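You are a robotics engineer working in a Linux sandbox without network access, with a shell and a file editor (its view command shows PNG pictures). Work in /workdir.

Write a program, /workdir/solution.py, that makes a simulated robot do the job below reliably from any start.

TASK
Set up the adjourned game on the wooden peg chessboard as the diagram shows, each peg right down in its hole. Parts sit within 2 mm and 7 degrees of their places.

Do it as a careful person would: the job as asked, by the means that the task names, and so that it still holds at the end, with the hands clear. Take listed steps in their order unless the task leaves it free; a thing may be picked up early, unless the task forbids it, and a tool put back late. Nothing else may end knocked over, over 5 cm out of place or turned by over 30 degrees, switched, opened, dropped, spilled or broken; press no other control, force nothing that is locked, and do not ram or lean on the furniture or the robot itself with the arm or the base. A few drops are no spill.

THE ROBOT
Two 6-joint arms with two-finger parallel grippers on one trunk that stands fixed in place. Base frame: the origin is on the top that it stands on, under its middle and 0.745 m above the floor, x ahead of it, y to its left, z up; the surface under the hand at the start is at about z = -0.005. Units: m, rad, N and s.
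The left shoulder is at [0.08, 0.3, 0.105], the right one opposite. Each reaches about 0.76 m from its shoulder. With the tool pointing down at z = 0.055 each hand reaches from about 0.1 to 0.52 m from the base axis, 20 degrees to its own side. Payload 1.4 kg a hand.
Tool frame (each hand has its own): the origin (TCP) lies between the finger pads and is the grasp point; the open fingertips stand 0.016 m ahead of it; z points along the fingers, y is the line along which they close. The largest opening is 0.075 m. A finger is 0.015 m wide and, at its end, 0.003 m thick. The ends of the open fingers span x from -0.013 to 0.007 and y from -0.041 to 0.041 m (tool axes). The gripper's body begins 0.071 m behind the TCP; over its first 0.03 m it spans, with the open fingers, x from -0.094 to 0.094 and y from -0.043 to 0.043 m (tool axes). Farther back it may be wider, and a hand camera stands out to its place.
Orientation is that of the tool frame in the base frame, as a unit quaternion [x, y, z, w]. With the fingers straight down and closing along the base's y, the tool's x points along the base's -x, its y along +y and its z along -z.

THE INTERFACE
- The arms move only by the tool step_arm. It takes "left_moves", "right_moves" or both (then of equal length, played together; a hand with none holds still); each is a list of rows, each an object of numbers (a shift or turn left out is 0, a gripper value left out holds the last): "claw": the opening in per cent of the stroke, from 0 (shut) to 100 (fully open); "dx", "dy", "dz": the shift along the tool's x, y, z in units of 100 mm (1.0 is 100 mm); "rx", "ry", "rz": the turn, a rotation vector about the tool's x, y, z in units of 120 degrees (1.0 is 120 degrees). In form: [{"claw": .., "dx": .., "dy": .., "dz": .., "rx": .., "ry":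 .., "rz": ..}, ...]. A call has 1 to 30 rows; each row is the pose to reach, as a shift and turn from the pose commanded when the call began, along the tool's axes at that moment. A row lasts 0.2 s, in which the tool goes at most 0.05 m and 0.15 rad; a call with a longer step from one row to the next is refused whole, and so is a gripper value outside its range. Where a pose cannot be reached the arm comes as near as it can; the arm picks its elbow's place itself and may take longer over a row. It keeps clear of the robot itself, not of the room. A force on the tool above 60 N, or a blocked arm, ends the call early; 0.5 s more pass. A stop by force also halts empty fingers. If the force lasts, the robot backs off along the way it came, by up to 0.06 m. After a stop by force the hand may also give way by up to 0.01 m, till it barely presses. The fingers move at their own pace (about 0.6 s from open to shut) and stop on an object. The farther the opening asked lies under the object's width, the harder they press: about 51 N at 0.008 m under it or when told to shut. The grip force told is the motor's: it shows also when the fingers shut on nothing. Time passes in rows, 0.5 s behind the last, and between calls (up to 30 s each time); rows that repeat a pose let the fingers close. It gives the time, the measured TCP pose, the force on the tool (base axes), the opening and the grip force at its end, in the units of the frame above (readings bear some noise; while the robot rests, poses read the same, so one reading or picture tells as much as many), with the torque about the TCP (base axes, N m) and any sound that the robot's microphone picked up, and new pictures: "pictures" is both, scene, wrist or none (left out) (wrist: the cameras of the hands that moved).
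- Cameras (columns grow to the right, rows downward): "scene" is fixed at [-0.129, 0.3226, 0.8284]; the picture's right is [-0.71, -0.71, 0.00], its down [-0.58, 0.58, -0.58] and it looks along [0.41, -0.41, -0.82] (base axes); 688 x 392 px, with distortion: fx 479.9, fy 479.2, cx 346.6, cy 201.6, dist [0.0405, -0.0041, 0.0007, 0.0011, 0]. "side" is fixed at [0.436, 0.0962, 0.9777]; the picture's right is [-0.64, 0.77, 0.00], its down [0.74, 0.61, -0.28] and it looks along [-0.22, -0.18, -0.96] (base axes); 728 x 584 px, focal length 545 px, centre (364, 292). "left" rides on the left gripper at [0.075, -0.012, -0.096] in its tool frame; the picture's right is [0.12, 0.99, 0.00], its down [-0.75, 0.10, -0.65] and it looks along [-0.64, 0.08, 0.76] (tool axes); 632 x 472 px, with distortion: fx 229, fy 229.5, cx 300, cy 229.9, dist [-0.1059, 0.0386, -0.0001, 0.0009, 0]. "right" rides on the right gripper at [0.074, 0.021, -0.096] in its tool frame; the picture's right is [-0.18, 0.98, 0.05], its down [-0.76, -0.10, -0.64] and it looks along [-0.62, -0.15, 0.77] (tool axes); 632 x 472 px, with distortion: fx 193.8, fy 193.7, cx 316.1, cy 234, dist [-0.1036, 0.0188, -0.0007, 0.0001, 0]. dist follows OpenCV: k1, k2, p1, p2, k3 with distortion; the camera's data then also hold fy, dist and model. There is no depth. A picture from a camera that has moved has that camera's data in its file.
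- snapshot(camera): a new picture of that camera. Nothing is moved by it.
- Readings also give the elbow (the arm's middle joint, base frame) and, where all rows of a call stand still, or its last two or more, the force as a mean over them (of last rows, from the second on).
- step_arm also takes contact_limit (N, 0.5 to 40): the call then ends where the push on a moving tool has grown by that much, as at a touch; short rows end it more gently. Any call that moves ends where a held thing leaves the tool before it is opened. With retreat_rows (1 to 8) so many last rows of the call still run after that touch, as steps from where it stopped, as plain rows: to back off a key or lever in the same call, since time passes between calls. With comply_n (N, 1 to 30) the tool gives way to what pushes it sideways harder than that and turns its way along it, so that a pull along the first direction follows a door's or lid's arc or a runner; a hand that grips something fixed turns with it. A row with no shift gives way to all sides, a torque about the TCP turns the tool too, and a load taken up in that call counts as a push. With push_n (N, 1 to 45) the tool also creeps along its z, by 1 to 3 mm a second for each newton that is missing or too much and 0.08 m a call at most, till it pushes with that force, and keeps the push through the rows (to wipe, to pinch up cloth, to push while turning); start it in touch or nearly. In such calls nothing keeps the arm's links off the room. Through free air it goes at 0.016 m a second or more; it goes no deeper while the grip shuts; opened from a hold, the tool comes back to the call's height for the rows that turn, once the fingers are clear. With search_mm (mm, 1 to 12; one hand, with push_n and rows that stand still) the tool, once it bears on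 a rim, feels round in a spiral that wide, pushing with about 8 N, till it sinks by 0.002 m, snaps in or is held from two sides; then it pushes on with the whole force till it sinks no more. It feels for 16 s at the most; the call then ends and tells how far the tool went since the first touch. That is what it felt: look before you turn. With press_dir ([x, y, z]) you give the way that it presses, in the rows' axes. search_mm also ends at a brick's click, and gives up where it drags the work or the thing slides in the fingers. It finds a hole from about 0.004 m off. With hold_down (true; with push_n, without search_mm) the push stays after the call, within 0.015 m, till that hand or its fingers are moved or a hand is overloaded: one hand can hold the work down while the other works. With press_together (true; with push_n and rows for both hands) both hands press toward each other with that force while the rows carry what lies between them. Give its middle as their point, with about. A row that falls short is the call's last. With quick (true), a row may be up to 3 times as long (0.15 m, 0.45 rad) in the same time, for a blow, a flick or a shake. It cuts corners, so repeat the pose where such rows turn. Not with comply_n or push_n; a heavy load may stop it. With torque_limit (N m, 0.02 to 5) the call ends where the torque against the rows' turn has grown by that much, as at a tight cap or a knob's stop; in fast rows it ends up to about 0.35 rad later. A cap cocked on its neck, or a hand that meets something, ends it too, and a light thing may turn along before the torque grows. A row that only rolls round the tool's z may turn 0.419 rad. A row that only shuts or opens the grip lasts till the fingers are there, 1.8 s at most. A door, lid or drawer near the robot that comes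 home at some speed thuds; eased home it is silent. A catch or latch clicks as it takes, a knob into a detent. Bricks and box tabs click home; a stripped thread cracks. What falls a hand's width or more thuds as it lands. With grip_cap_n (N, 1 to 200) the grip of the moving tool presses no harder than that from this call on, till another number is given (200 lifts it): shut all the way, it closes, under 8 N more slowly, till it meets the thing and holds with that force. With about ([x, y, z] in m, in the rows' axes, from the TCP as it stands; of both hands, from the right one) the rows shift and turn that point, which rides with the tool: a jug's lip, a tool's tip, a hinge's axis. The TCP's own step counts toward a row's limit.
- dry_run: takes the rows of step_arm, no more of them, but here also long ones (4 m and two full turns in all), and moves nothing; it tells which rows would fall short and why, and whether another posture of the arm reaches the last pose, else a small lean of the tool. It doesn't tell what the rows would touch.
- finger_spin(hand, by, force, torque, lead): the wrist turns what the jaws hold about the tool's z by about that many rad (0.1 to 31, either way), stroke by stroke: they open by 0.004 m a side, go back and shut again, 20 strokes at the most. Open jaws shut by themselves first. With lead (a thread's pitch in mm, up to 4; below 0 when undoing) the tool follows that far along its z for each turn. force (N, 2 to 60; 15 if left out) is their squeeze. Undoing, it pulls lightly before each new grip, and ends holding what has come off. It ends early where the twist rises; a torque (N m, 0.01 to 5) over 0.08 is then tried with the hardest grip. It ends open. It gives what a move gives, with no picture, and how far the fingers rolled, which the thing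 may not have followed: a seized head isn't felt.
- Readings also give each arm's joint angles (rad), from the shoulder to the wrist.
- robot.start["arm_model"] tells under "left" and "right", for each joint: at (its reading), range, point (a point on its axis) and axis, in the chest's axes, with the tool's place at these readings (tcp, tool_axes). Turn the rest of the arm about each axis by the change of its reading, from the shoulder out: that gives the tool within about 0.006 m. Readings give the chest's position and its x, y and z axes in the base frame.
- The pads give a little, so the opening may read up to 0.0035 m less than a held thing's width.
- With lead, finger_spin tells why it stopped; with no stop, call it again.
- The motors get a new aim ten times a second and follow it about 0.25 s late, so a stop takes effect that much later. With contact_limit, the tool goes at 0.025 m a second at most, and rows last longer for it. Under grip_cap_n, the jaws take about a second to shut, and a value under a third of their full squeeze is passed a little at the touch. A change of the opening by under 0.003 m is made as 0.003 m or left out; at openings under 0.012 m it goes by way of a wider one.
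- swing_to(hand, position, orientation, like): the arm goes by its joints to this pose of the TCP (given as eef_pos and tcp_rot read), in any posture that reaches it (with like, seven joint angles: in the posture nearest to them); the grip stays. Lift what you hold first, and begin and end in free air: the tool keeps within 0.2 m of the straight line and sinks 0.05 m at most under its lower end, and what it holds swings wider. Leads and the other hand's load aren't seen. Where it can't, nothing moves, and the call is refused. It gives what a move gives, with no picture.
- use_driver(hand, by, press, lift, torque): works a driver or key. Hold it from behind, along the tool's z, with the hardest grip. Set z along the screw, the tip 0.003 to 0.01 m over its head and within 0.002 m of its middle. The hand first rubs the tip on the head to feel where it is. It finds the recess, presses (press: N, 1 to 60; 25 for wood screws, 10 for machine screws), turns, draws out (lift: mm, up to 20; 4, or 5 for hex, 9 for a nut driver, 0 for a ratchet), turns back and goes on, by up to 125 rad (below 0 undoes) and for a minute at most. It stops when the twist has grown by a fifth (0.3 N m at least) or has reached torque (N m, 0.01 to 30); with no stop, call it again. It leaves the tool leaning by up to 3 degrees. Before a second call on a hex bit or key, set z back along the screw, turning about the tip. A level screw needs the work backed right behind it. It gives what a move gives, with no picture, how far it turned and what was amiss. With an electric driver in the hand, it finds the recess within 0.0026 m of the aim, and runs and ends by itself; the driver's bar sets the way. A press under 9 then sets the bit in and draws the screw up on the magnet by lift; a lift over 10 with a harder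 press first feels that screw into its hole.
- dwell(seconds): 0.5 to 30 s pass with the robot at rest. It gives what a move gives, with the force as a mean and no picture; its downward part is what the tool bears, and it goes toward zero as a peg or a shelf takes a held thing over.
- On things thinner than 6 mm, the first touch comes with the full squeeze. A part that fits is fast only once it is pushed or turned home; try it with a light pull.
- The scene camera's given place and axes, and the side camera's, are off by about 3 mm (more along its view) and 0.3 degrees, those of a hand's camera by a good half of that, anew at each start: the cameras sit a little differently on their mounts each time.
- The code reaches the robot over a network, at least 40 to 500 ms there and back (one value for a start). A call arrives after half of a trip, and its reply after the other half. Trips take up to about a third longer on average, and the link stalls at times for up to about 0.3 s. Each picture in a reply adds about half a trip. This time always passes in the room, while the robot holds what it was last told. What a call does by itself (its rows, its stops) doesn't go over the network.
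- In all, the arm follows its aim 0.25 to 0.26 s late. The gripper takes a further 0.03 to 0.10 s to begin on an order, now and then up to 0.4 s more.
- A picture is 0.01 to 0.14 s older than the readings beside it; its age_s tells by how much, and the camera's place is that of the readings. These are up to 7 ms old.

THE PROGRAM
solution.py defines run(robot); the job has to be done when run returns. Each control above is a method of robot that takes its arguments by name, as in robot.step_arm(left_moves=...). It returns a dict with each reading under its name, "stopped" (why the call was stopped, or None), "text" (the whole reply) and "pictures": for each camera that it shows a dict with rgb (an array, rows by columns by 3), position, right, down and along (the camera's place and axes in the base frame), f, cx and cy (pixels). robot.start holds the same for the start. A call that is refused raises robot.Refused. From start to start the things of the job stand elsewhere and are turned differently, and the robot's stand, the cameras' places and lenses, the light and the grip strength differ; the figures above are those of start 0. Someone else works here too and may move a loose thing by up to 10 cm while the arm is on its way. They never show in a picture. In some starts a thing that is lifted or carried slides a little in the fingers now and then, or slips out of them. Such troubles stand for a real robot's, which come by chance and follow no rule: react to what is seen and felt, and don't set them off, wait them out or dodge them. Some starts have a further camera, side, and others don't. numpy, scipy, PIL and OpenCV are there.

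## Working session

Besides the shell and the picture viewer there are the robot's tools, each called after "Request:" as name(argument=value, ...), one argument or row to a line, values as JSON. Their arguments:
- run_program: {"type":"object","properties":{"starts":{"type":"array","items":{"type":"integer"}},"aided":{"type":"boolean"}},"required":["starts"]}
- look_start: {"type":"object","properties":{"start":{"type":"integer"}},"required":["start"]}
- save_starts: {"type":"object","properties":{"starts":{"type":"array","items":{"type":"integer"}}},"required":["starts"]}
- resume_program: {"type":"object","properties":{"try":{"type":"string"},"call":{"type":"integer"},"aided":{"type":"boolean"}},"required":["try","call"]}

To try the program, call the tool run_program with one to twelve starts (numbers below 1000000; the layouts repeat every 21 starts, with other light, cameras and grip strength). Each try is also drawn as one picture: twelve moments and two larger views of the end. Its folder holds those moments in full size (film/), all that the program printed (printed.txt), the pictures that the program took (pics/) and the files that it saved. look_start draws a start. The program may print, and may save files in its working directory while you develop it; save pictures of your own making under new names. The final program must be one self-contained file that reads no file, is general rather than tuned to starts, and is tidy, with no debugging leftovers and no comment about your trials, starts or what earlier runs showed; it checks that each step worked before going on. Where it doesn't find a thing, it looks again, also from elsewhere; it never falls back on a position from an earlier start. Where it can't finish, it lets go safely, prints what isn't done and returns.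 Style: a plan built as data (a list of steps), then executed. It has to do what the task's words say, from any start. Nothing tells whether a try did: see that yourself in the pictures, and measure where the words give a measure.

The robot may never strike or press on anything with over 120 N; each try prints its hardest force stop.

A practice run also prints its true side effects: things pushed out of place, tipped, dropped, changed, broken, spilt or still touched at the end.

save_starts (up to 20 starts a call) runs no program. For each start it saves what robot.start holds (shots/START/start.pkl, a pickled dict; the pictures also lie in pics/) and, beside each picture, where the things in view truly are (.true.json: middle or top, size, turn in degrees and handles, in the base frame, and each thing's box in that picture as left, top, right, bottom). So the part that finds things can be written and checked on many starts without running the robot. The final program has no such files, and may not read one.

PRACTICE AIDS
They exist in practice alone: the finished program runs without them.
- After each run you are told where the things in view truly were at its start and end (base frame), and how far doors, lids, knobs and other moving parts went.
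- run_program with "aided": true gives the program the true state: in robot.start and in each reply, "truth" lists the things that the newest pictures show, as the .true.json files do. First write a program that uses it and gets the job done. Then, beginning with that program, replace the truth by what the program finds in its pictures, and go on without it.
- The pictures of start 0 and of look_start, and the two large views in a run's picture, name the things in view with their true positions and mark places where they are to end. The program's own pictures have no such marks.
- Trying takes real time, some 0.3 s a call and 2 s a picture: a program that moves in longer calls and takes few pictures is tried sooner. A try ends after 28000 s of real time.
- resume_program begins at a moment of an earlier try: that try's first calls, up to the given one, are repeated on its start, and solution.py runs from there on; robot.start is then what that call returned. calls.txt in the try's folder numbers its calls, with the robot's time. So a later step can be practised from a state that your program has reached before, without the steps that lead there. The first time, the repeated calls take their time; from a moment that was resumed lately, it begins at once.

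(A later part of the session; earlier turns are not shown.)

```bash
cd /workdir; cmp solution.py dev/final_v1.py && echo same; wc solution.py; ls runs | tail -25; cat runs/027_start126033/printed.txt | tail -40
```

```text
same
  2272  13288 108858 solution.py
025_start147
025_start153
025_start155
025_start159
026_start105029
026_start210021
026_start21030
026_start315022
026_start420023
026_start42031
026_start525024
026_start630025
026_start63032
026_start735026
026_start840027
026_start945028
027_start126033
027_start231034
027_start336035
027_start441036
027_start546037
027_start651038
027_start756039
027_start861040
027_start966041
Trying anew: the cream pawn does not show where it was
Trying anew: the cream queen slipped from the fingers
Leaving out a viewpoint: the left hand came too near the robot
Not done: cream queen on d3
```

```bash
cd /workdir; cat dev/pawn.py; cat dev/chk.py; ls dev/end0*.txt; head -c 600 dev/end026.txt
```

```text
"measures the red pawns in the last hand pictures, from a start 3 mm too high and tilted"
import glob,json,sys,os,types
from common import sheet
from data import show
from sol import *
I=[]
for l in open(f'end{sys.argv[1]}.txt'):
    s,b=l.split('|')[:2]; b=np.array(b.split(),float); B=shift(*b[:2]*MM,.022)@turn(Z,b[3]*DEG)
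    sc=Scene(); sc.board=B; sc.card=leaning_plane(.7); V=[]
    for f in sorted(glob.glob(f'/workdir/runs/{sys.argv[1]}_start{s}/pics/*.png'),key=lambda f:int(os.path.basename(f).split('_')[0]))[-10:]:
        p=json.load(open(f[:-4]+'.json')); p['rgb']=cv2.imread(f)[...,::-1].copy()
        v=View.__new__(View); v.lens=Lens(p); v.rgb=p['rgb']; v.pose=camera_pose(p); v.free=np.ones(v.lens.shape,'u1'); v.arm=types.SimpleNamespace(scene=sc)
        T=sight_board(v,B,False)
        if T is None or board_shift(T,B)>.04: continue
        v.pose=B@inv(T)@v.pose; V.append(v)
    out=[]
    for n,sq in dict(a6=(0,5),g7=(6,6),h5=(7,4)).items():
        h=sc.hole(sq); p=Piece('red','pawn',h@shift(z=.003)@turn(X,4*DEG))
        N=best_views([v for v in V if votes([v],sc,p.at(np.array([.012,.02,.03])))[:,1].min()>.5],sc,p.middle,6)
        f=fit_piece(p,N,sc,LOOSE,np.r_[THOROUGH[:2],THOROUGH],slack=2e-4); out.append('%s %dv %.1fmm %.0fdeg'%(n,len(N),length(f.middle-Piece('red','pawn',h).middle)/MM,np.degrees(np.arccos(f.axis[2]))))
        I.append(show(N[0],Piece('red','pawn',h),100,f'{s} {n}',.028))
    print(s,' | '.join(out))
sheet(I,9,'../v/a.png')
import numpy as np,sys
SQ='g1 d3 e1 b3 e5 a4,f2,h3 a4,f2,h3 a4,f2,h3 h8 c7 f8 c5 f6 a6,g7,h5 a6,g7,h5'.split()
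H=[34,30.5,24.5,27.7,25.6,21.5,21.5,21.5,34,30.5,24.5,27.7,25.6,21.5,21.5]
for l in open(sys.argv[1]):
    s,b,p,k=l.split('|'); b=np.array(b.split(),float); P=np.array(p.replace(';',' ').split(),float).reshape(-1,3); a=np.radians(b[3])
    L=(P[:,:2]-b[:2])@np.array([[np.cos(a),-np.sin(a)],[np.sin(a),np.cos(a)]])
    xy=lambda q:(np.array(['abcdefgh'.index(q[0]),int(q[1])-1])-3.5)*26
    got=[min(q.split(','),key=lambda q:np.linalg.norm(xy(q)-x)) for q,x in zip(SQ,L)]; T=np.array([xy(q) for q in got])
    E=L-T; A=np.vstack([np.c_[np.ones(15),np.zeros(15),-T[:,1]],np.c_[np.zeros(15),np.ones(15),T[:,0]]]); c=np.linalg.lstsq(A,E.T.ravel(),rcond=None)[0]
    c=np.clip(c,[-.5,-.5,-.0087],[.5,.5,.0087]); F=E-(A@c).reshape(2,-1).T
    print(s,'distinct',len(set(got)),'xy max %.1f (%.1f with the rounding of the board pose fitted)'%(np.linalg.norm(E,axis=1).max(),np.linalg.norm(F,axis=1).max()),'z max %.1f'%abs(P[:,2]-b[2]-H).max(),'knights',np.array(k.split(),float)-b[3],'unlisted',{'a6','g7','h5'}-set(got))
dev/end026.txt
210021|334 -44 6 -90|243 -110 40;295 -32 37;243 -58 31;294 20 34;347 -57 32;269 -84 28;296 -136 28;320 47 28;426 -134 40;399 -5 37;425 -82 31;346 -5 34;373 -83 32;372 48 28;348 -135 28|-89 -91
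315022|309 -135 8 -91|217 -198 42;270 -122 38;217 -147 32;270 -69 36;322 -148 33;243 -173 29;297 -44 29;268 -225 29;398 -227 42;374 -97 38;399 -175 32;322 -96 36;347 -174 33;349 -45 29;373 -201 29|-91 -91
420023|348 -81 10 -98|249 -133 44;311 -62 40;256 -81 34;318 -11 37;359 -95 35;347 11 31;278 -111 31;298 -166 31;426 -183 44;418 -51 40;433 -131 34;366 -43 37;382 -124 35;404 -154 31;399 4 31|-98 -99
525
```

```bash
cd /workdir/dev; cat > end027.txt <<E
126033|344 5 8 -91|
231034|338 -57 4 -91|
336035|333 -180 3 -82|
441036|330 -41 8 -85|
546037|309 -63 9 -94|
651038|312 -20 6 -95|
756039|336 -82 3 -87|
861040|318 -14 5 -94|
966041|343 -96 10 -97|
E
time python pawn.py 027
```

```text
126033 a6 2v 0.7mm 3deg | g7 2v 0.6mm 1deg | h5 1v 2.1mm 2deg
231034 a6 6v 0.5mm 1deg | g7 5v 0.6mm 1deg | h5 5v 0.5mm 1deg
336035 a6 3v 0.3mm 1deg | g7 5v 0.4mm 1deg | h5 4v 0.5mm 1deg
441036 a6 5v 0.4mm 1deg | g7 4v 0.4mm 1deg | h5 4v 0.5mm 0deg
546037 a6 6v 0.6mm 2deg | g7 2v 0.5mm 0deg | h5 4v 0.8mm 1deg
651038 a6 3v 0.3mm 2deg | g7 1v 5.7mm 7deg | h5 4v 0.3mm 1deg
756039 a6 2v 1.1mm 1deg | g7 4v 0.5mm 3deg | h5 4v 0.4mm 2deg
861040 a6 6v 0.3mm 1deg | g7 3v 0.7mm 3deg | h5 4v 0.6mm 1deg
966041 a6 5v 0.6mm 1deg | g7 2v 0.1mm 1deg | h5 3v 0.2mm 1deg
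real	0m35.306s
user	0m35.412s
sys	0m0.324s
```

```bash
cd /workdir/runs/027_start126033; ls; ls pics | wc -l; wc -l calls.txt; grep -n -i -E "left the|slip|thud|sound" calls.txt | head; sed -n 1,5p calls.txt
```

```text
calls.txt
film
film.png
pics
printed.txt
solution.py
914
2086 calls.txt
1 0.8 s swing_to
2 1.1 s snapshot
3 1.9 s swing_to
4 1.9 s snapshot
5 4.2 s step_arm
```

View /workdir/v/a.png

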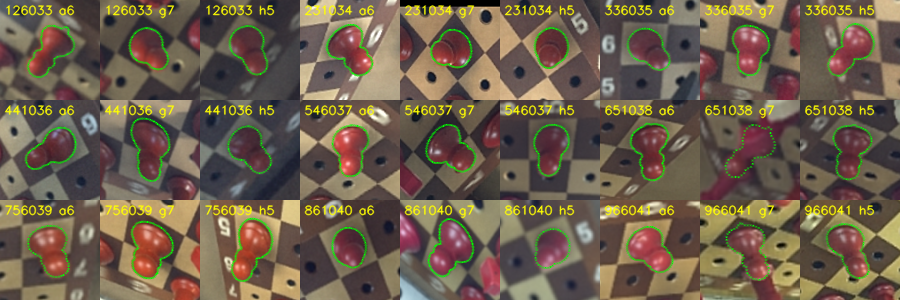

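```bash
cd /workdir
sed -i 's/\[-10:\]/[-int(os.environ.get("NP",10)):]/' dev/pawn.py; cat src/80_handling.py
```

```text
# ---------------------------------------------------------------- handling a piece

SWING_GRIP, FIRM_GRIP = 9, 35       # N
EMPTY = 0.006                       # fingers closer than this hold no piece properly
SEEN = 0.2                          # the least score of a piece that counts as seen
LAYING_GAP = 0.004                  # room for the fingertips under a piece that is to be laid down
# Rounds of offsets (mm, toward the camera and across) at which the peg tries for its hole.
HOLE_SEARCH = [[(0, 0)], [(0, 0)], [(0, 0), (3.5, 0), (-3.5, 0)], [(2, 3), (-2, 3), (-2, -3), (2, -3)]]


def look_at(arm, piece):
    """The piece as a new picture shows it, moved only along the surface under it."""
    return fit_piece(piece, [arm.look()], arm.scene, LEVEL, about=pose(position=piece.middle), slack=1e-4)


def pick_up(move):
    """Looks at the piece from just above, closes the fingers on it and lifts it."""
    arm, piece, tool, planned = move.arm, move.piece, move.pick.tool, move.piece.frame
    back = unit(Z - tool[2, 1] * tool[:3, 1])
    top = max(piece.at(HEIGHT[piece.kind])[2], piece.at(move.grip.height)[2] + 0.014)
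    entry = pose(position=back * (top - tool[2, 3] + FINGER_TIP + 0.004))
    arm.go_above(tool, move.pick.opening)
    arm.line(shift(z=0.015) @ entry @ tool, 0.012)
    seen = look_at(arm, piece)
    note("pick", piece, seen)
    if seen.score < max(SEEN, 0.45 * piece.score) or length(seen.middle - piece.middle) > 0.008:
        raise Failed(f"the {piece} does not show where it was")
    tool = seen.frame @ inv(planned) @ tool
    play = (move.pick.opening - move.grip.width) / 2
    arm.settle(entry @ tool, (0.0012, max(0.0005, play / 4), 0.004), back)
    arm.settle(tool, (0.0018, max(0.0015, play / 3), 0.002), back)
    miss = origin(inv(arm.tool) @ tool)
    if max(length(miss[:2]), miss[2]) > 0.0045:
        raise Failed(f"the fingers stopped {length(miss) / MM:.0f} mm off the {piece}")
    arm.set_opening(0, grip_cap_n=FIRM_GRIP if move.swing_to is None else SWING_GRIP)
    note("grip", miss / MM, round(arm.opening / MM, 1))
    if arm.opening < EMPTY:
        arm.set_opening(move.pick.opening)
        raise Failed(f"the fingers missed the {piece}")
    arm.scene.pieces.remove(piece)
    arm.held = replace(seen, frame=shift(miss[0], 0, miss[2]) @ inv(move.grip.tool))
    arm.line(shift(z=0.02) @ arm.tool)
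    arm.rise()


def fit_held(move, view, spread, leans=(0,), turns=(0,), across=(0,), along=(0,)):
    """The held piece's best fit, tried turned about the tool's x and y and shifted along its x and z."""
    held, tool = move.arm.held, move.arm.tool
    pivot = pose(position=held.at(move.grip.height))
    starts = [tool @ pivot @ nudge(six) for six in itertools.product(leans, turns, [0], across, [0], along)]
    fits = [fit_piece(held.moved(start @ inv(pivot)), [view], move.arm.scene, spread, about=start, slack=1e-4)
            for start in starts]
    return max(fits, key=lambda fit: fit.score).moved(inv(tool))


def measure_held(move):
    """Looks how the piece sits in the fingers; it may have slid or turned."""
    view, leans = move.arm.look(), vec(0, -7, 7) * DEG
    seen = fit_held(move, view, PINCHED, leans, across=(0, -0.004, 0.004))
    if seen.score < 0.4:
        turned = fit_held(move, view, PINCHED, leans, np.arange(-32, 33, 8) * DEG, along=(0, 0.008))
        seen = turned if turned.score > seen.score + 0.12 else seen
    note("held", move.arm, seen)
    if seen.score > SEEN / 2:
        move.arm.held = seen
    return view


def measure_pivot(move, turns=(0,)):
    """Looks how far a push on its peg has turned the piece in the fingers."""
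    seen = fit_held(move, move.arm.look(), PIVOTING, turns=turns)
    note("pivot", move.arm, seen)
    if seen.score > SEEN:
        move.arm.held = seen


def measure_slant(move, turns):
    """Looks with the other hand's camera by about which of turns the piece has swung."""
    holder, shifts = move.arm, (0, -0.005, 0.005)
    view = holder.other.look()
    view.free *= holder.other.free_picture(holder.opening, inv(view.tool) @ holder.tool)
    seen = fit_held(move, view, SLIDING, turns=turns, across=shifts, along=shifts)
    note("side", move.arm, seen)
    holder.held = seen if seen.score > SEEN else fit_held(move, holder.look(), SLIDING, turns=turns)


def slant_of(held):
    return np.arctan2(held.axis[0], -held.axis[2])


def swing(move):
    """Turns the piece peg down in the fingers by pushing its foot with the other hand."""
    holder, pusher = move.arm, move.arm.other
    side = np.sign(holder.stand[1, 3])
    facing = turn(Y, -135 * DEG) @ turn(X, -90 * DEG * side) @ shift(-FINGER_FRONT, 0, -0.004)

    def beside_foot(angle, gap):
        held = holder.held
        pivot = held.at(move.grip.height)
        lever = held.at(0.004 + move.grip.height / 4) + gap * np.cross(held.axis, Y) - pivot
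        return holder.tool @ pose(position=pivot + apply(turn(Y, angle), lever)) @ facing

    holder.travel(holder.solve(shift(0.25, 0, 0.19) @ turn(Z, -17 * DEG * side) @ DOWN
                               @ turn(Y, -10 * DEG) @ turn(X, 48 * DEG * side)))
    measure_held(move)
    pusher.travel(pusher.solve(beside_foot(0, 0.024) @ shift(z=-0.06)), 0)
    for attempt in range(3):
        angle, lag = slant_of(holder.held) - move.swing_to, np.zeros(3)
        if angle > -12 * DEG:
            break
        try:
            pusher.line(beside_foot(0, 0.024) @ shift(z=-0.035))
            pusher.line(beside_foot(0, 0.024))
            for share in (0.1, 0.4, 0.7, 1, 1):
                target = beside_foot(share * (angle - attempt * 8 * DEG), 0.009)
                pusher.line(pose(position=lag) @ target, 0.003)
                lag = np.clip(lag + 0.7 * origin(target - pusher.tool), -0.02, 0.02)
            note("pushed", lag / MM, origin(target - pusher.tool) / MM)
            pusher.line(beside_foot(angle, 0.028))
        finally:
            pusher.line(pusher.tool @ shift(z=-0.06))
        measure_slant(move, np.arange(0, angle - 20 * DEG, -12 * DEG))
    holder.set_opening(0, grip_cap_n=FIRM_GRIP)
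    pusher.travel(pusher.rest)


def carry(move):
    """Brings the piece over the best of the move's places, following the board if that has moved.

    Where the piece is held so that its own hole is out of reach, another one serves as a stopover.
    """
    arm, scene, unseen = move.arm, move.arm.scene, move.into_hole
    for _ in range(6):
        board = scene.board
        places = (board @ inv(move.board) if move.into_hole else shift(z=LAYING_GAP)) @ move.places
        move.put, = put_stances(arm, None, places, [inv(arm.held.frame)], arm.opening + 0.002, move.place_costs)
        if not np.isfinite(move.put.cost):
            if move.into_hole:
                move.places, crowding = free_holes(scene, scene.pieces)
                move.board, move.place_costs = board, np.repeat(crowding, len(TURNS))
            continue
        try:
            arm.go_above(move.put.tool)
        except OutOfReach:
            continue
        axis = arm.held.axis
        if move.into_hole and measure_held(move).board_in_camera is None and unseen:
            unseen = False
            for _, q in choose_views([arm], scene.board_points(), Z, 0.2, 1):
                arm.travel(q)
                arm.look()
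        elif scene.board is board and length(arm.held.axis - axis) < 8 * DEG:
            return
    raise Failed(f"the {arm.held} cannot be put down as it is held")


def lower(arm, tool, lowest):
    """Lowers the hand past a pose until the piece bears on something."""
    depth = -np.inf
    for goal in np.arange(0.003, lowest, 0.003):
        arm.line(shift(z=-goal) @ tool, 0.004)
        before, depth = depth, tool[2, 3] - arm.tool[2, 3]
        if depth < min(goal - 0.003, before + 0.001):
            return
    raise Failed(f"the {arm.held} met no bottom")


def sight_seat(move):
    """Hovers over the hole and returns the frame that the piece is to have in it."""
    arm, board = move.arm, move.arm.scene.board
    arm.line(shift(z=0.028) @ move.put.tool, 0.012)
    view = measure_held(move)
    here = arm.scene.board if view.board_in_camera is None else view.pose @ view.board_in_camera
    if board_shift(board, here) > 0.008:
        raise Failed("the board has moved")
    return here @ inv(board) @ move.put.frame


def feel_board(arm, seat):
    """Sets the peg on the board beside its hole, which tells how far from the camera the piece is."""
    tool = shift(z=PEG + 0.006) @ seat @ inv(arm.held.frame)
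    sight = arm.held.at(PEG) - origin(arm.mount)
    sides = pose(position=np.outer([0.008, -0.008], unit(np.cross(tool[:3, :3] @ sight, Z)))) @ tool
    tool = sides[arm.scene.clearance(arm, arm.solve(sides), arm.opening).argmax()]
    arm.line(shift(z=0.005) @ tool)
    lower(arm, tool, 0.028)
    height = arm.held.moved(arm.tool).at(0)[2] - seat[2, 3] - PEG
    arm.held = arm.held.moved(pose(position=-height * sight / (arm.tool[2, :3] @ sight)))
    note("felt", round(height / MM, 1))
    arm.line(shift(z=0.008) @ arm.tool)


def try_hole(arm, seat, offset):
    """Lowers the peg at this offset from its hole and presses on; returns whether it went home."""
    tool = shift(z=PEG) @ seat @ inv(arm.held.frame)
    tool = pose(position=apply(turn(Z, heading(tool[:3, 0])), vec(*offset, 0) * MM)) @ tool
    arm.settle(shift(z=0.003) @ tool, (0.0008, 0.0008, np.inf))
    lower(arm, tool, PEG + 0.013)
    ways = [origin(tool - arm.tool)]
    note("down", offset, -ways[0] / MM)
    if ways[0][2] > 0.003 + length(ways[0][:2]):
        arm.line(shift(z=-PEG - 0.007) @ tool, 0.004)
        ways.append(origin(tool - arm.tool))
        note("press", -ways[1] / MM)
    if any(way[2] - length(way[:2]) / 2 > PEG - 0.0028 for way in ways):    # a piece that tips goes aside
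        return True
    arm.line(shift(z=ways[-1][2] + 0.009) @ arm.tool)
    return False


def insert(move):
    """Puts the peg into its hole, measuring anew and trying round about where it misses."""
    arm = move.arm
    for offsets in HOLE_SEARCH:
        seat = sight_seat(move)
        feel_board(arm, seat)
        measure_pivot(move)
        if any(try_hole(arm, seat, offset) for offset in offsets):
            return
        measure_pivot(move, np.arange(-14, 15, 7) * DEG)
        arm.rise()
        carry(move)
    raise Failed(f"the peg of the {arm.held} did not find its hole")


def lay(move):
    """Lowers the piece onto the table."""
    move.arm.line(shift(z=0.012) @ move.put.tool, 0.012)
    move.arm.line(shift(z=-0.002 - LAYING_GAP) @ move.put.tool, 0.004)
    move.put.frame = shift(z=-LAYING_GAP) @ move.put.frame


def release(arm, opening):
    arm.line(arm.tool)      # takes the push off
    arm.held = None
    arm.set_opening(opening)
    arm.line(shift(z=0.02) @ arm.tool)
    arm.rise()


def let_go(move):
    """Opens the fingers and draws back."""
    move.piece = replace(move.piece, frame=move.put.frame)
    move.arm.scene.pieces.append(move.piece)
    release(move.arm, move.put.opening)


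def check_seat(move):
    """Looks whether the piece has stayed in its hole."""
    seen = look_at(move.arm, move.piece)
    note("put", move.piece, seen)
    if length(seen.middle - move.piece.middle) > min(0.004, 0.03 * seen.score - 0.002):
        raise Failed(f"the {move.piece} does not show where it was put")


def set_down(arm):
    """Lowers the held piece onto what is under it, however it hangs, and lets go."""
    centres, radii = arm.hand_spheres(arm.opening, arm.held)
    points = apply(arm.tool, centres)
    arm.line(shift(z=(arm.scene.surface(points) + radii - points[:, 2]).max()) @ arm.tool)
    release(arm, min(arm.opening + 0.016, STROKE))


def set_aside(arm):
    """Sets the held piece down on a free part of the table."""
    askew = (slant_of(arm.held) + np.pi / 4) % (np.pi / 2) - np.pi / 4
    attitude = DOWN @ turn(Y, np.clip(askew, -25 * DEG, 20 * DEG))
    centres, radii = arm.hand_spheres(arm.opening, arm.held)
    spots, crowding = free_spots(arm.scene, arm.scene.pieces)
    tools = shift(*spots[:, :2].T, (radii - apply(attitude, centres)[:, 2]).max())[:, None] \
        @ turn(Z, np.arange(0, 360, 30) * DEG) @ attitude
    tools = tools.reshape(-1, 4, 4)
    costs = pose_costs(arm, None, tools, arm.opening)[0].reshape(-1, 12)
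    costs += (crowding + np.minimum(costs, 12).mean(1))[:, None]    # room to take it up from any side
    if not np.isfinite(costs).any():
        raise OutOfReach(f"there is no free place for the {arm.held}")
    arm.go_above(tools[costs.argmin()])
    arm.line(shift(z=0.015) @ tools[costs.argmin()])
    set_down(arm)


def actions(move):
    """The steps of a move, each a function of the move."""
    turning = [] if move.swing_to is None else [swing]
    placing = [insert, let_go, check_seat] if move.into_hole else [lay, let_go]
    return [pick_up, *turning, carry, *placing]
```

```bash
cd /workdir/dev; cp end027.txt end027_all.txt; grep 651038 end027_all.txt > end027.txt; NP=40 python pawn.py 027; cp end027_all.txt end027.txt
```

```text
651038 a6 6v 0.6mm 1deg | g7 6v 0.6mm 1deg | h5 6v 0.4mm 1deg
```

View /workdir/runs/027_start126033/film.png

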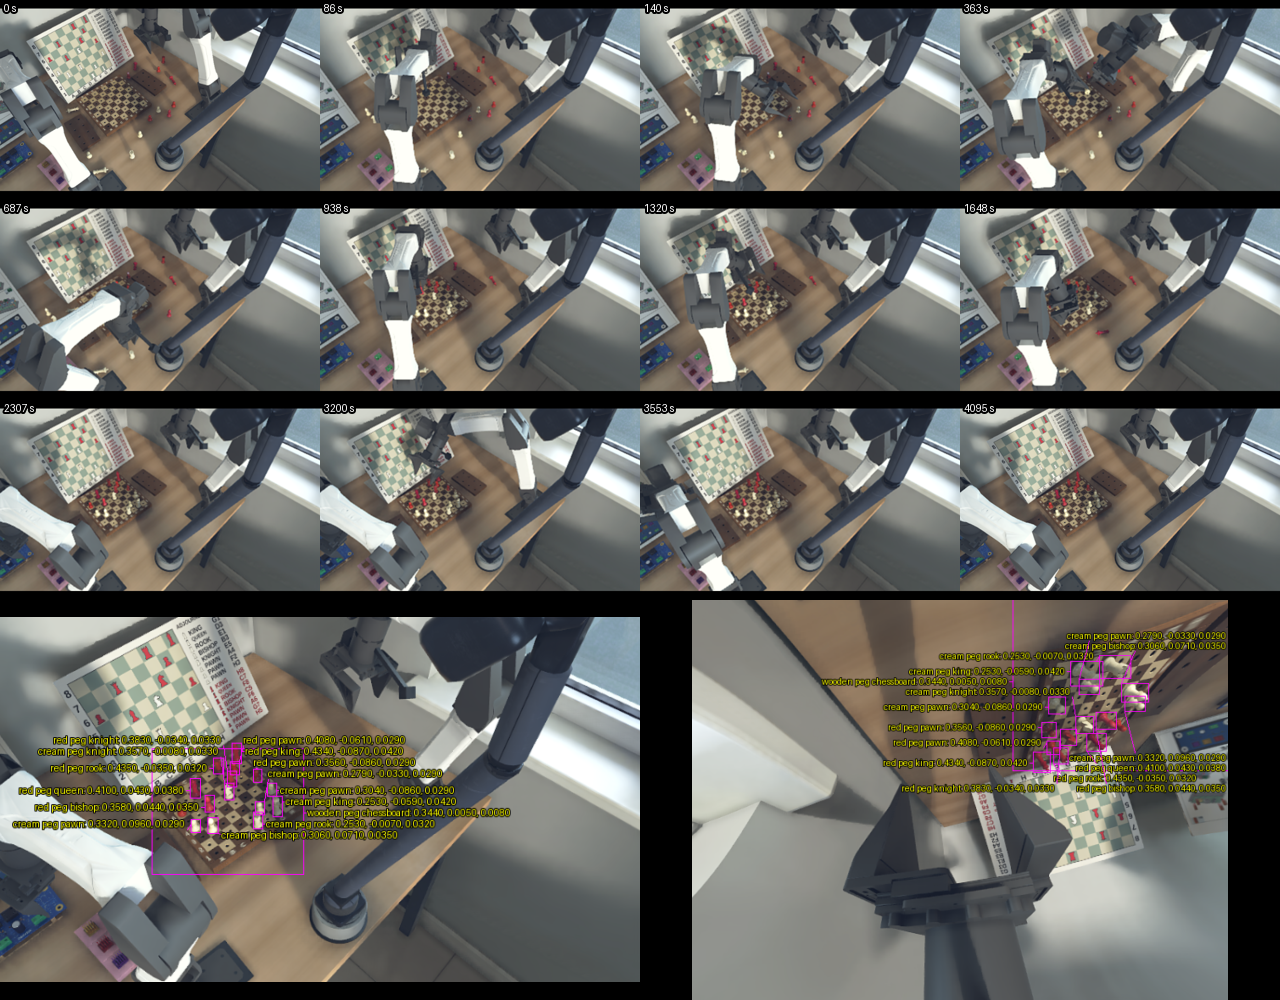

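```bash
cd /workdir/runs/027_start126033; ls pics | sort -n | grep png | tr '\n' ' ' | sed 's/.png//g; s/_left/L/g; s/_right/R/g' | fold -w 200; echo; cat pics/$(ls pics | grep json | sort -n | tail -1); echo; awk '{print $4}' calls.txt | sort | uniq -c; tail -2 calls.txt; cat /workdir/dev/common.py
```

```text
000L 000R 000_scene 000_side 002L 004R 013L 016L 020L 023L 027L 030L 034L 041R 044R 048R 051R 055R 058R 062R 069L 076R 080R 087L 090L 094L 097L 101L 104L 108L 111L 115L 118L 124R 127R 130R 134R 137R 1
40R 146L 150L 153L 159R 167L 174L 178L 181L 184L 187L 191L 194L 197L 203R 211L 221L 234R 245R 253L 255L 262L 281L 288R 300R 302R 308R 327R 332R 344R 346R 353R 370R 377L 389L 391L 398L 416L 424R 435R 4
37R 444R 463R 468R 480R 482R 489R 504R 512L 523L 525L 531L 554L 561R 572R 574R 581R 595R 602L 613L 615L 622L 634L 641R 652R 654R 662R 680R 687L 702L 704L 710L 722L 727L 741L 744L 751L 763L 768L 788L 7
91L 794L 797L 800L 803L 807L 810L 816R 823L 838L 841L 844L 847L 850L 853L 857L 860L 863L 868R 871R 877L 880L 883L 886L 889L 892L 895L 898L 901L 904L 907L 910L 913L 918R 921R 925R 928R 931R 937L 940L 9
43L 947L 950L 954L 958L 961L 964L 967L 971L 974L 977L 980L 983L 986L 989L 992L 997R 1000R 1003R 1006R 1012L 1015L 1018L 1021L 1026R 1031R 1053L 1056L 1059L 1062L 1067R 1070R 1076L 1079L 1082L 1087L 10
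97L 1109R 1117L 1119L 1126L 1142L 1147L 1157L 1169R 1176L 1180L 1182L 1190L 1203L 1210R 1232L 1235L 1238L 1241L 1244L 1247L 1251L 1254L 1257L 1260L 1267R 1277R 1289L 1296R 1299R 1306R 1318R 1323L 1326
L 1329L 1332L 1335L 1338L 1341L 1344L 1347L 1352R 1355R 1362L 1365L 1368L 1371L 1374L 1377L 1380L 1383L 1386L 1389L 1392L 1395L 1398L 1401L 1404L 1409R 1412R 1415R 1422L 1425L 1428L 1431L 1434L 1439R 
1444L 1447L 1450L 1453L 1456L 1459L 1462L 1465L 1469L 1472L 1475L 1478L 1481L 1484L 1489R 1492R 1497L 1500L 1503L 1506L 1509L 1512L 1517R 1523R 1540R 1542R 1549R 1570R 1575L 1578L 1581L 1584L 1587L 15
92R 1597L 1600L 1603L 1609R 1612R 1617L 1620L 1623L 1626L 1629L 1632L 1635L 1638L 1641L 1644L 1647L 1650L 1653L 1658R 1661R 1664R 1667R 1673L 1676L 1679L 1682L 1685L 1690R 1693R 1698L 1701L 1704L 1707
L 1710L 1713L 1716L 1719L 1722L 1725L 1728L 1731L 1734L 1737L 1740L 1745R 1748R 1751R 1757L 1760L 1763L 1766L 1771R 1776L 1779L 1782L 1785L 1788L 1793R 1798L 1801L 1804L 1809R 1813R 1818L 1821L 1824L 
1827L 1830L 1833L 1836L 1839L 1842L 1845L 1848L 1851L 1854L 1860R 1864R 1867R 1870R 1875L 1878L 1881L 1887R 1890R 1895L 1898L 1901L 1904L 1907L 1910L 1913L 1916L 1919L 1922L 1925L 1928L 1931L 1934L 19
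39R 1942R 1945R 1950L 1953L 1957L 1962R 1965R 1970L 1973L 1976L 1979L 1982L 1987R 1992L 1995L 1998L 2001L 2006R 2011L 2015L 2018L 2021L 2024L 2027L 2030L 2033L 2036L 2039L 2042L 2045L 2048L 2053R 2056
R 2059R 2062R 2067L 2070L 2073L 2076L 2081R 2086L 2089L 2092L 2095L 2098L 2101L 2104L 2108L 2111L 2114L 2117L 2120L 2125R 2128R 2131R 2134R 2137R 2142L 2145L 2148L 2151L 2156R 
{"position": [0.4076, -0.1183, 0.1629], "right": [-0.9243, -0.3475, 0.1577], "down": [-0.0129, 0.4414, 0.8972], "along": [-0.3814, 0.8273, -0.4126], "f": 189.2, "cx": 306.5, "cy": 232.4, "fy": 189.5, "dist": [-0.102, 0.0151, 0.0013, -0.0004, 0], "model": "radial", "age_s": 0.136}
     41 dry_run
    453 snapshot
   1093 step_arm
    499 swing_to
2085 4093.8 s step_arm
2086 4094.6 s swing_to
import pickle, json, glob, numpy as np, cv2
def load(s): return pickle.load(open(f'/workdir/shots/{s}/start.pkl','rb'))
def truth(s):
    out=[]
    for f in sorted(glob.glob(f'/workdir/shots/{s}/pics/*.true.json')):
        for t in json.load(open(f))['things']:
            if not any(o['name']==t['name'] and o.get('centre')==t.get('centre') for o in out): out.append(t)
    return out
def sheet(ims,cols,path,scale=1):
    h=max(i.shape[0] for i in ims); w=max(i.shape[1] for i in ims)
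    rows=(len(ims)+cols-1)//cols
    S=np.zeros((rows*h,cols*w,3),np.uint8)
    for k,i in enumerate(ims):
        if i.ndim==2: i=np.dstack([i]*3)
        S[k//cols*h:k//cols*h+i.shape[0],k%cols*w:k%cols*w+i.shape[1]]=i
    if scale!=1: S=cv2.resize(S,None,fx=scale,fy=scale,interpolation=cv2.INTER_AREA if scale<1 else cv2.INTER_CUBIC)
    cv2.imwrite(path,S[...,::-1])
def snaps(run,cam=None):
    L=pickle.load(open(f'/workdir/runs/{run}/log.pkl','rb'))
    return L[0][2],[(k['camera'],r['pictures'][k['camera']],r['last']) for n,k,r,*_ in L if n=='snapshot' and cam in(None,k['camera'])]
def crop(rgb,c,r,k,gamma=1):
    M=np.float32([[k,0,-(c[0]-r)*k],[0,k,-(c[1]-r)*k]])
    im=cv2.warpAffine(rgb,M,(int(2*r*k),int(2*r*k)),flags=cv2.INTER_CUBIC)
    return (255*(im/255.)**gamma).astype('u1')
def plane(v,T,xr,yr,k,step=10,gamma=.6):
    "picture on the plane z=0 of T; x right, y up; mm grid"
    X,Y=np.meshgrid(np.arange(xr[0],xr[1],1/k),np.arange(yr[1],yr[0],-1/k))
    P=np.dstack([X,Y,X*0])/1000@T[:3,:3].T+T[:3,3]; uv=v.project(P).astype('f4')
    im=(255*(cv2.remap(v.rgb,uv[...,0],uv[...,1],cv2.INTER_CUBIC)/255.)**gamma).astype('u1')
    for x in range(-(-xr[0]//step)*step,xr[1],step):
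        cv2.putText(im,str(x),(int((x-xr[0])*k)-8,10),0,.33,(255,255,0),1,16)
        for y in range(-(-yr[0]//step)*step,yr[1],step):
            cv2.drawMarker(im,(int((x-xr[0])*k),int((yr[1]-y)*k)),(0,255,255),0,3)
    for y in range(-(-yr[0]//step)*step,yr[1],step): cv2.putText(im,str(y),(0,int((yr[1]-y)*k)+3),0,.33,(255,255,0),1,16)
    return im
```

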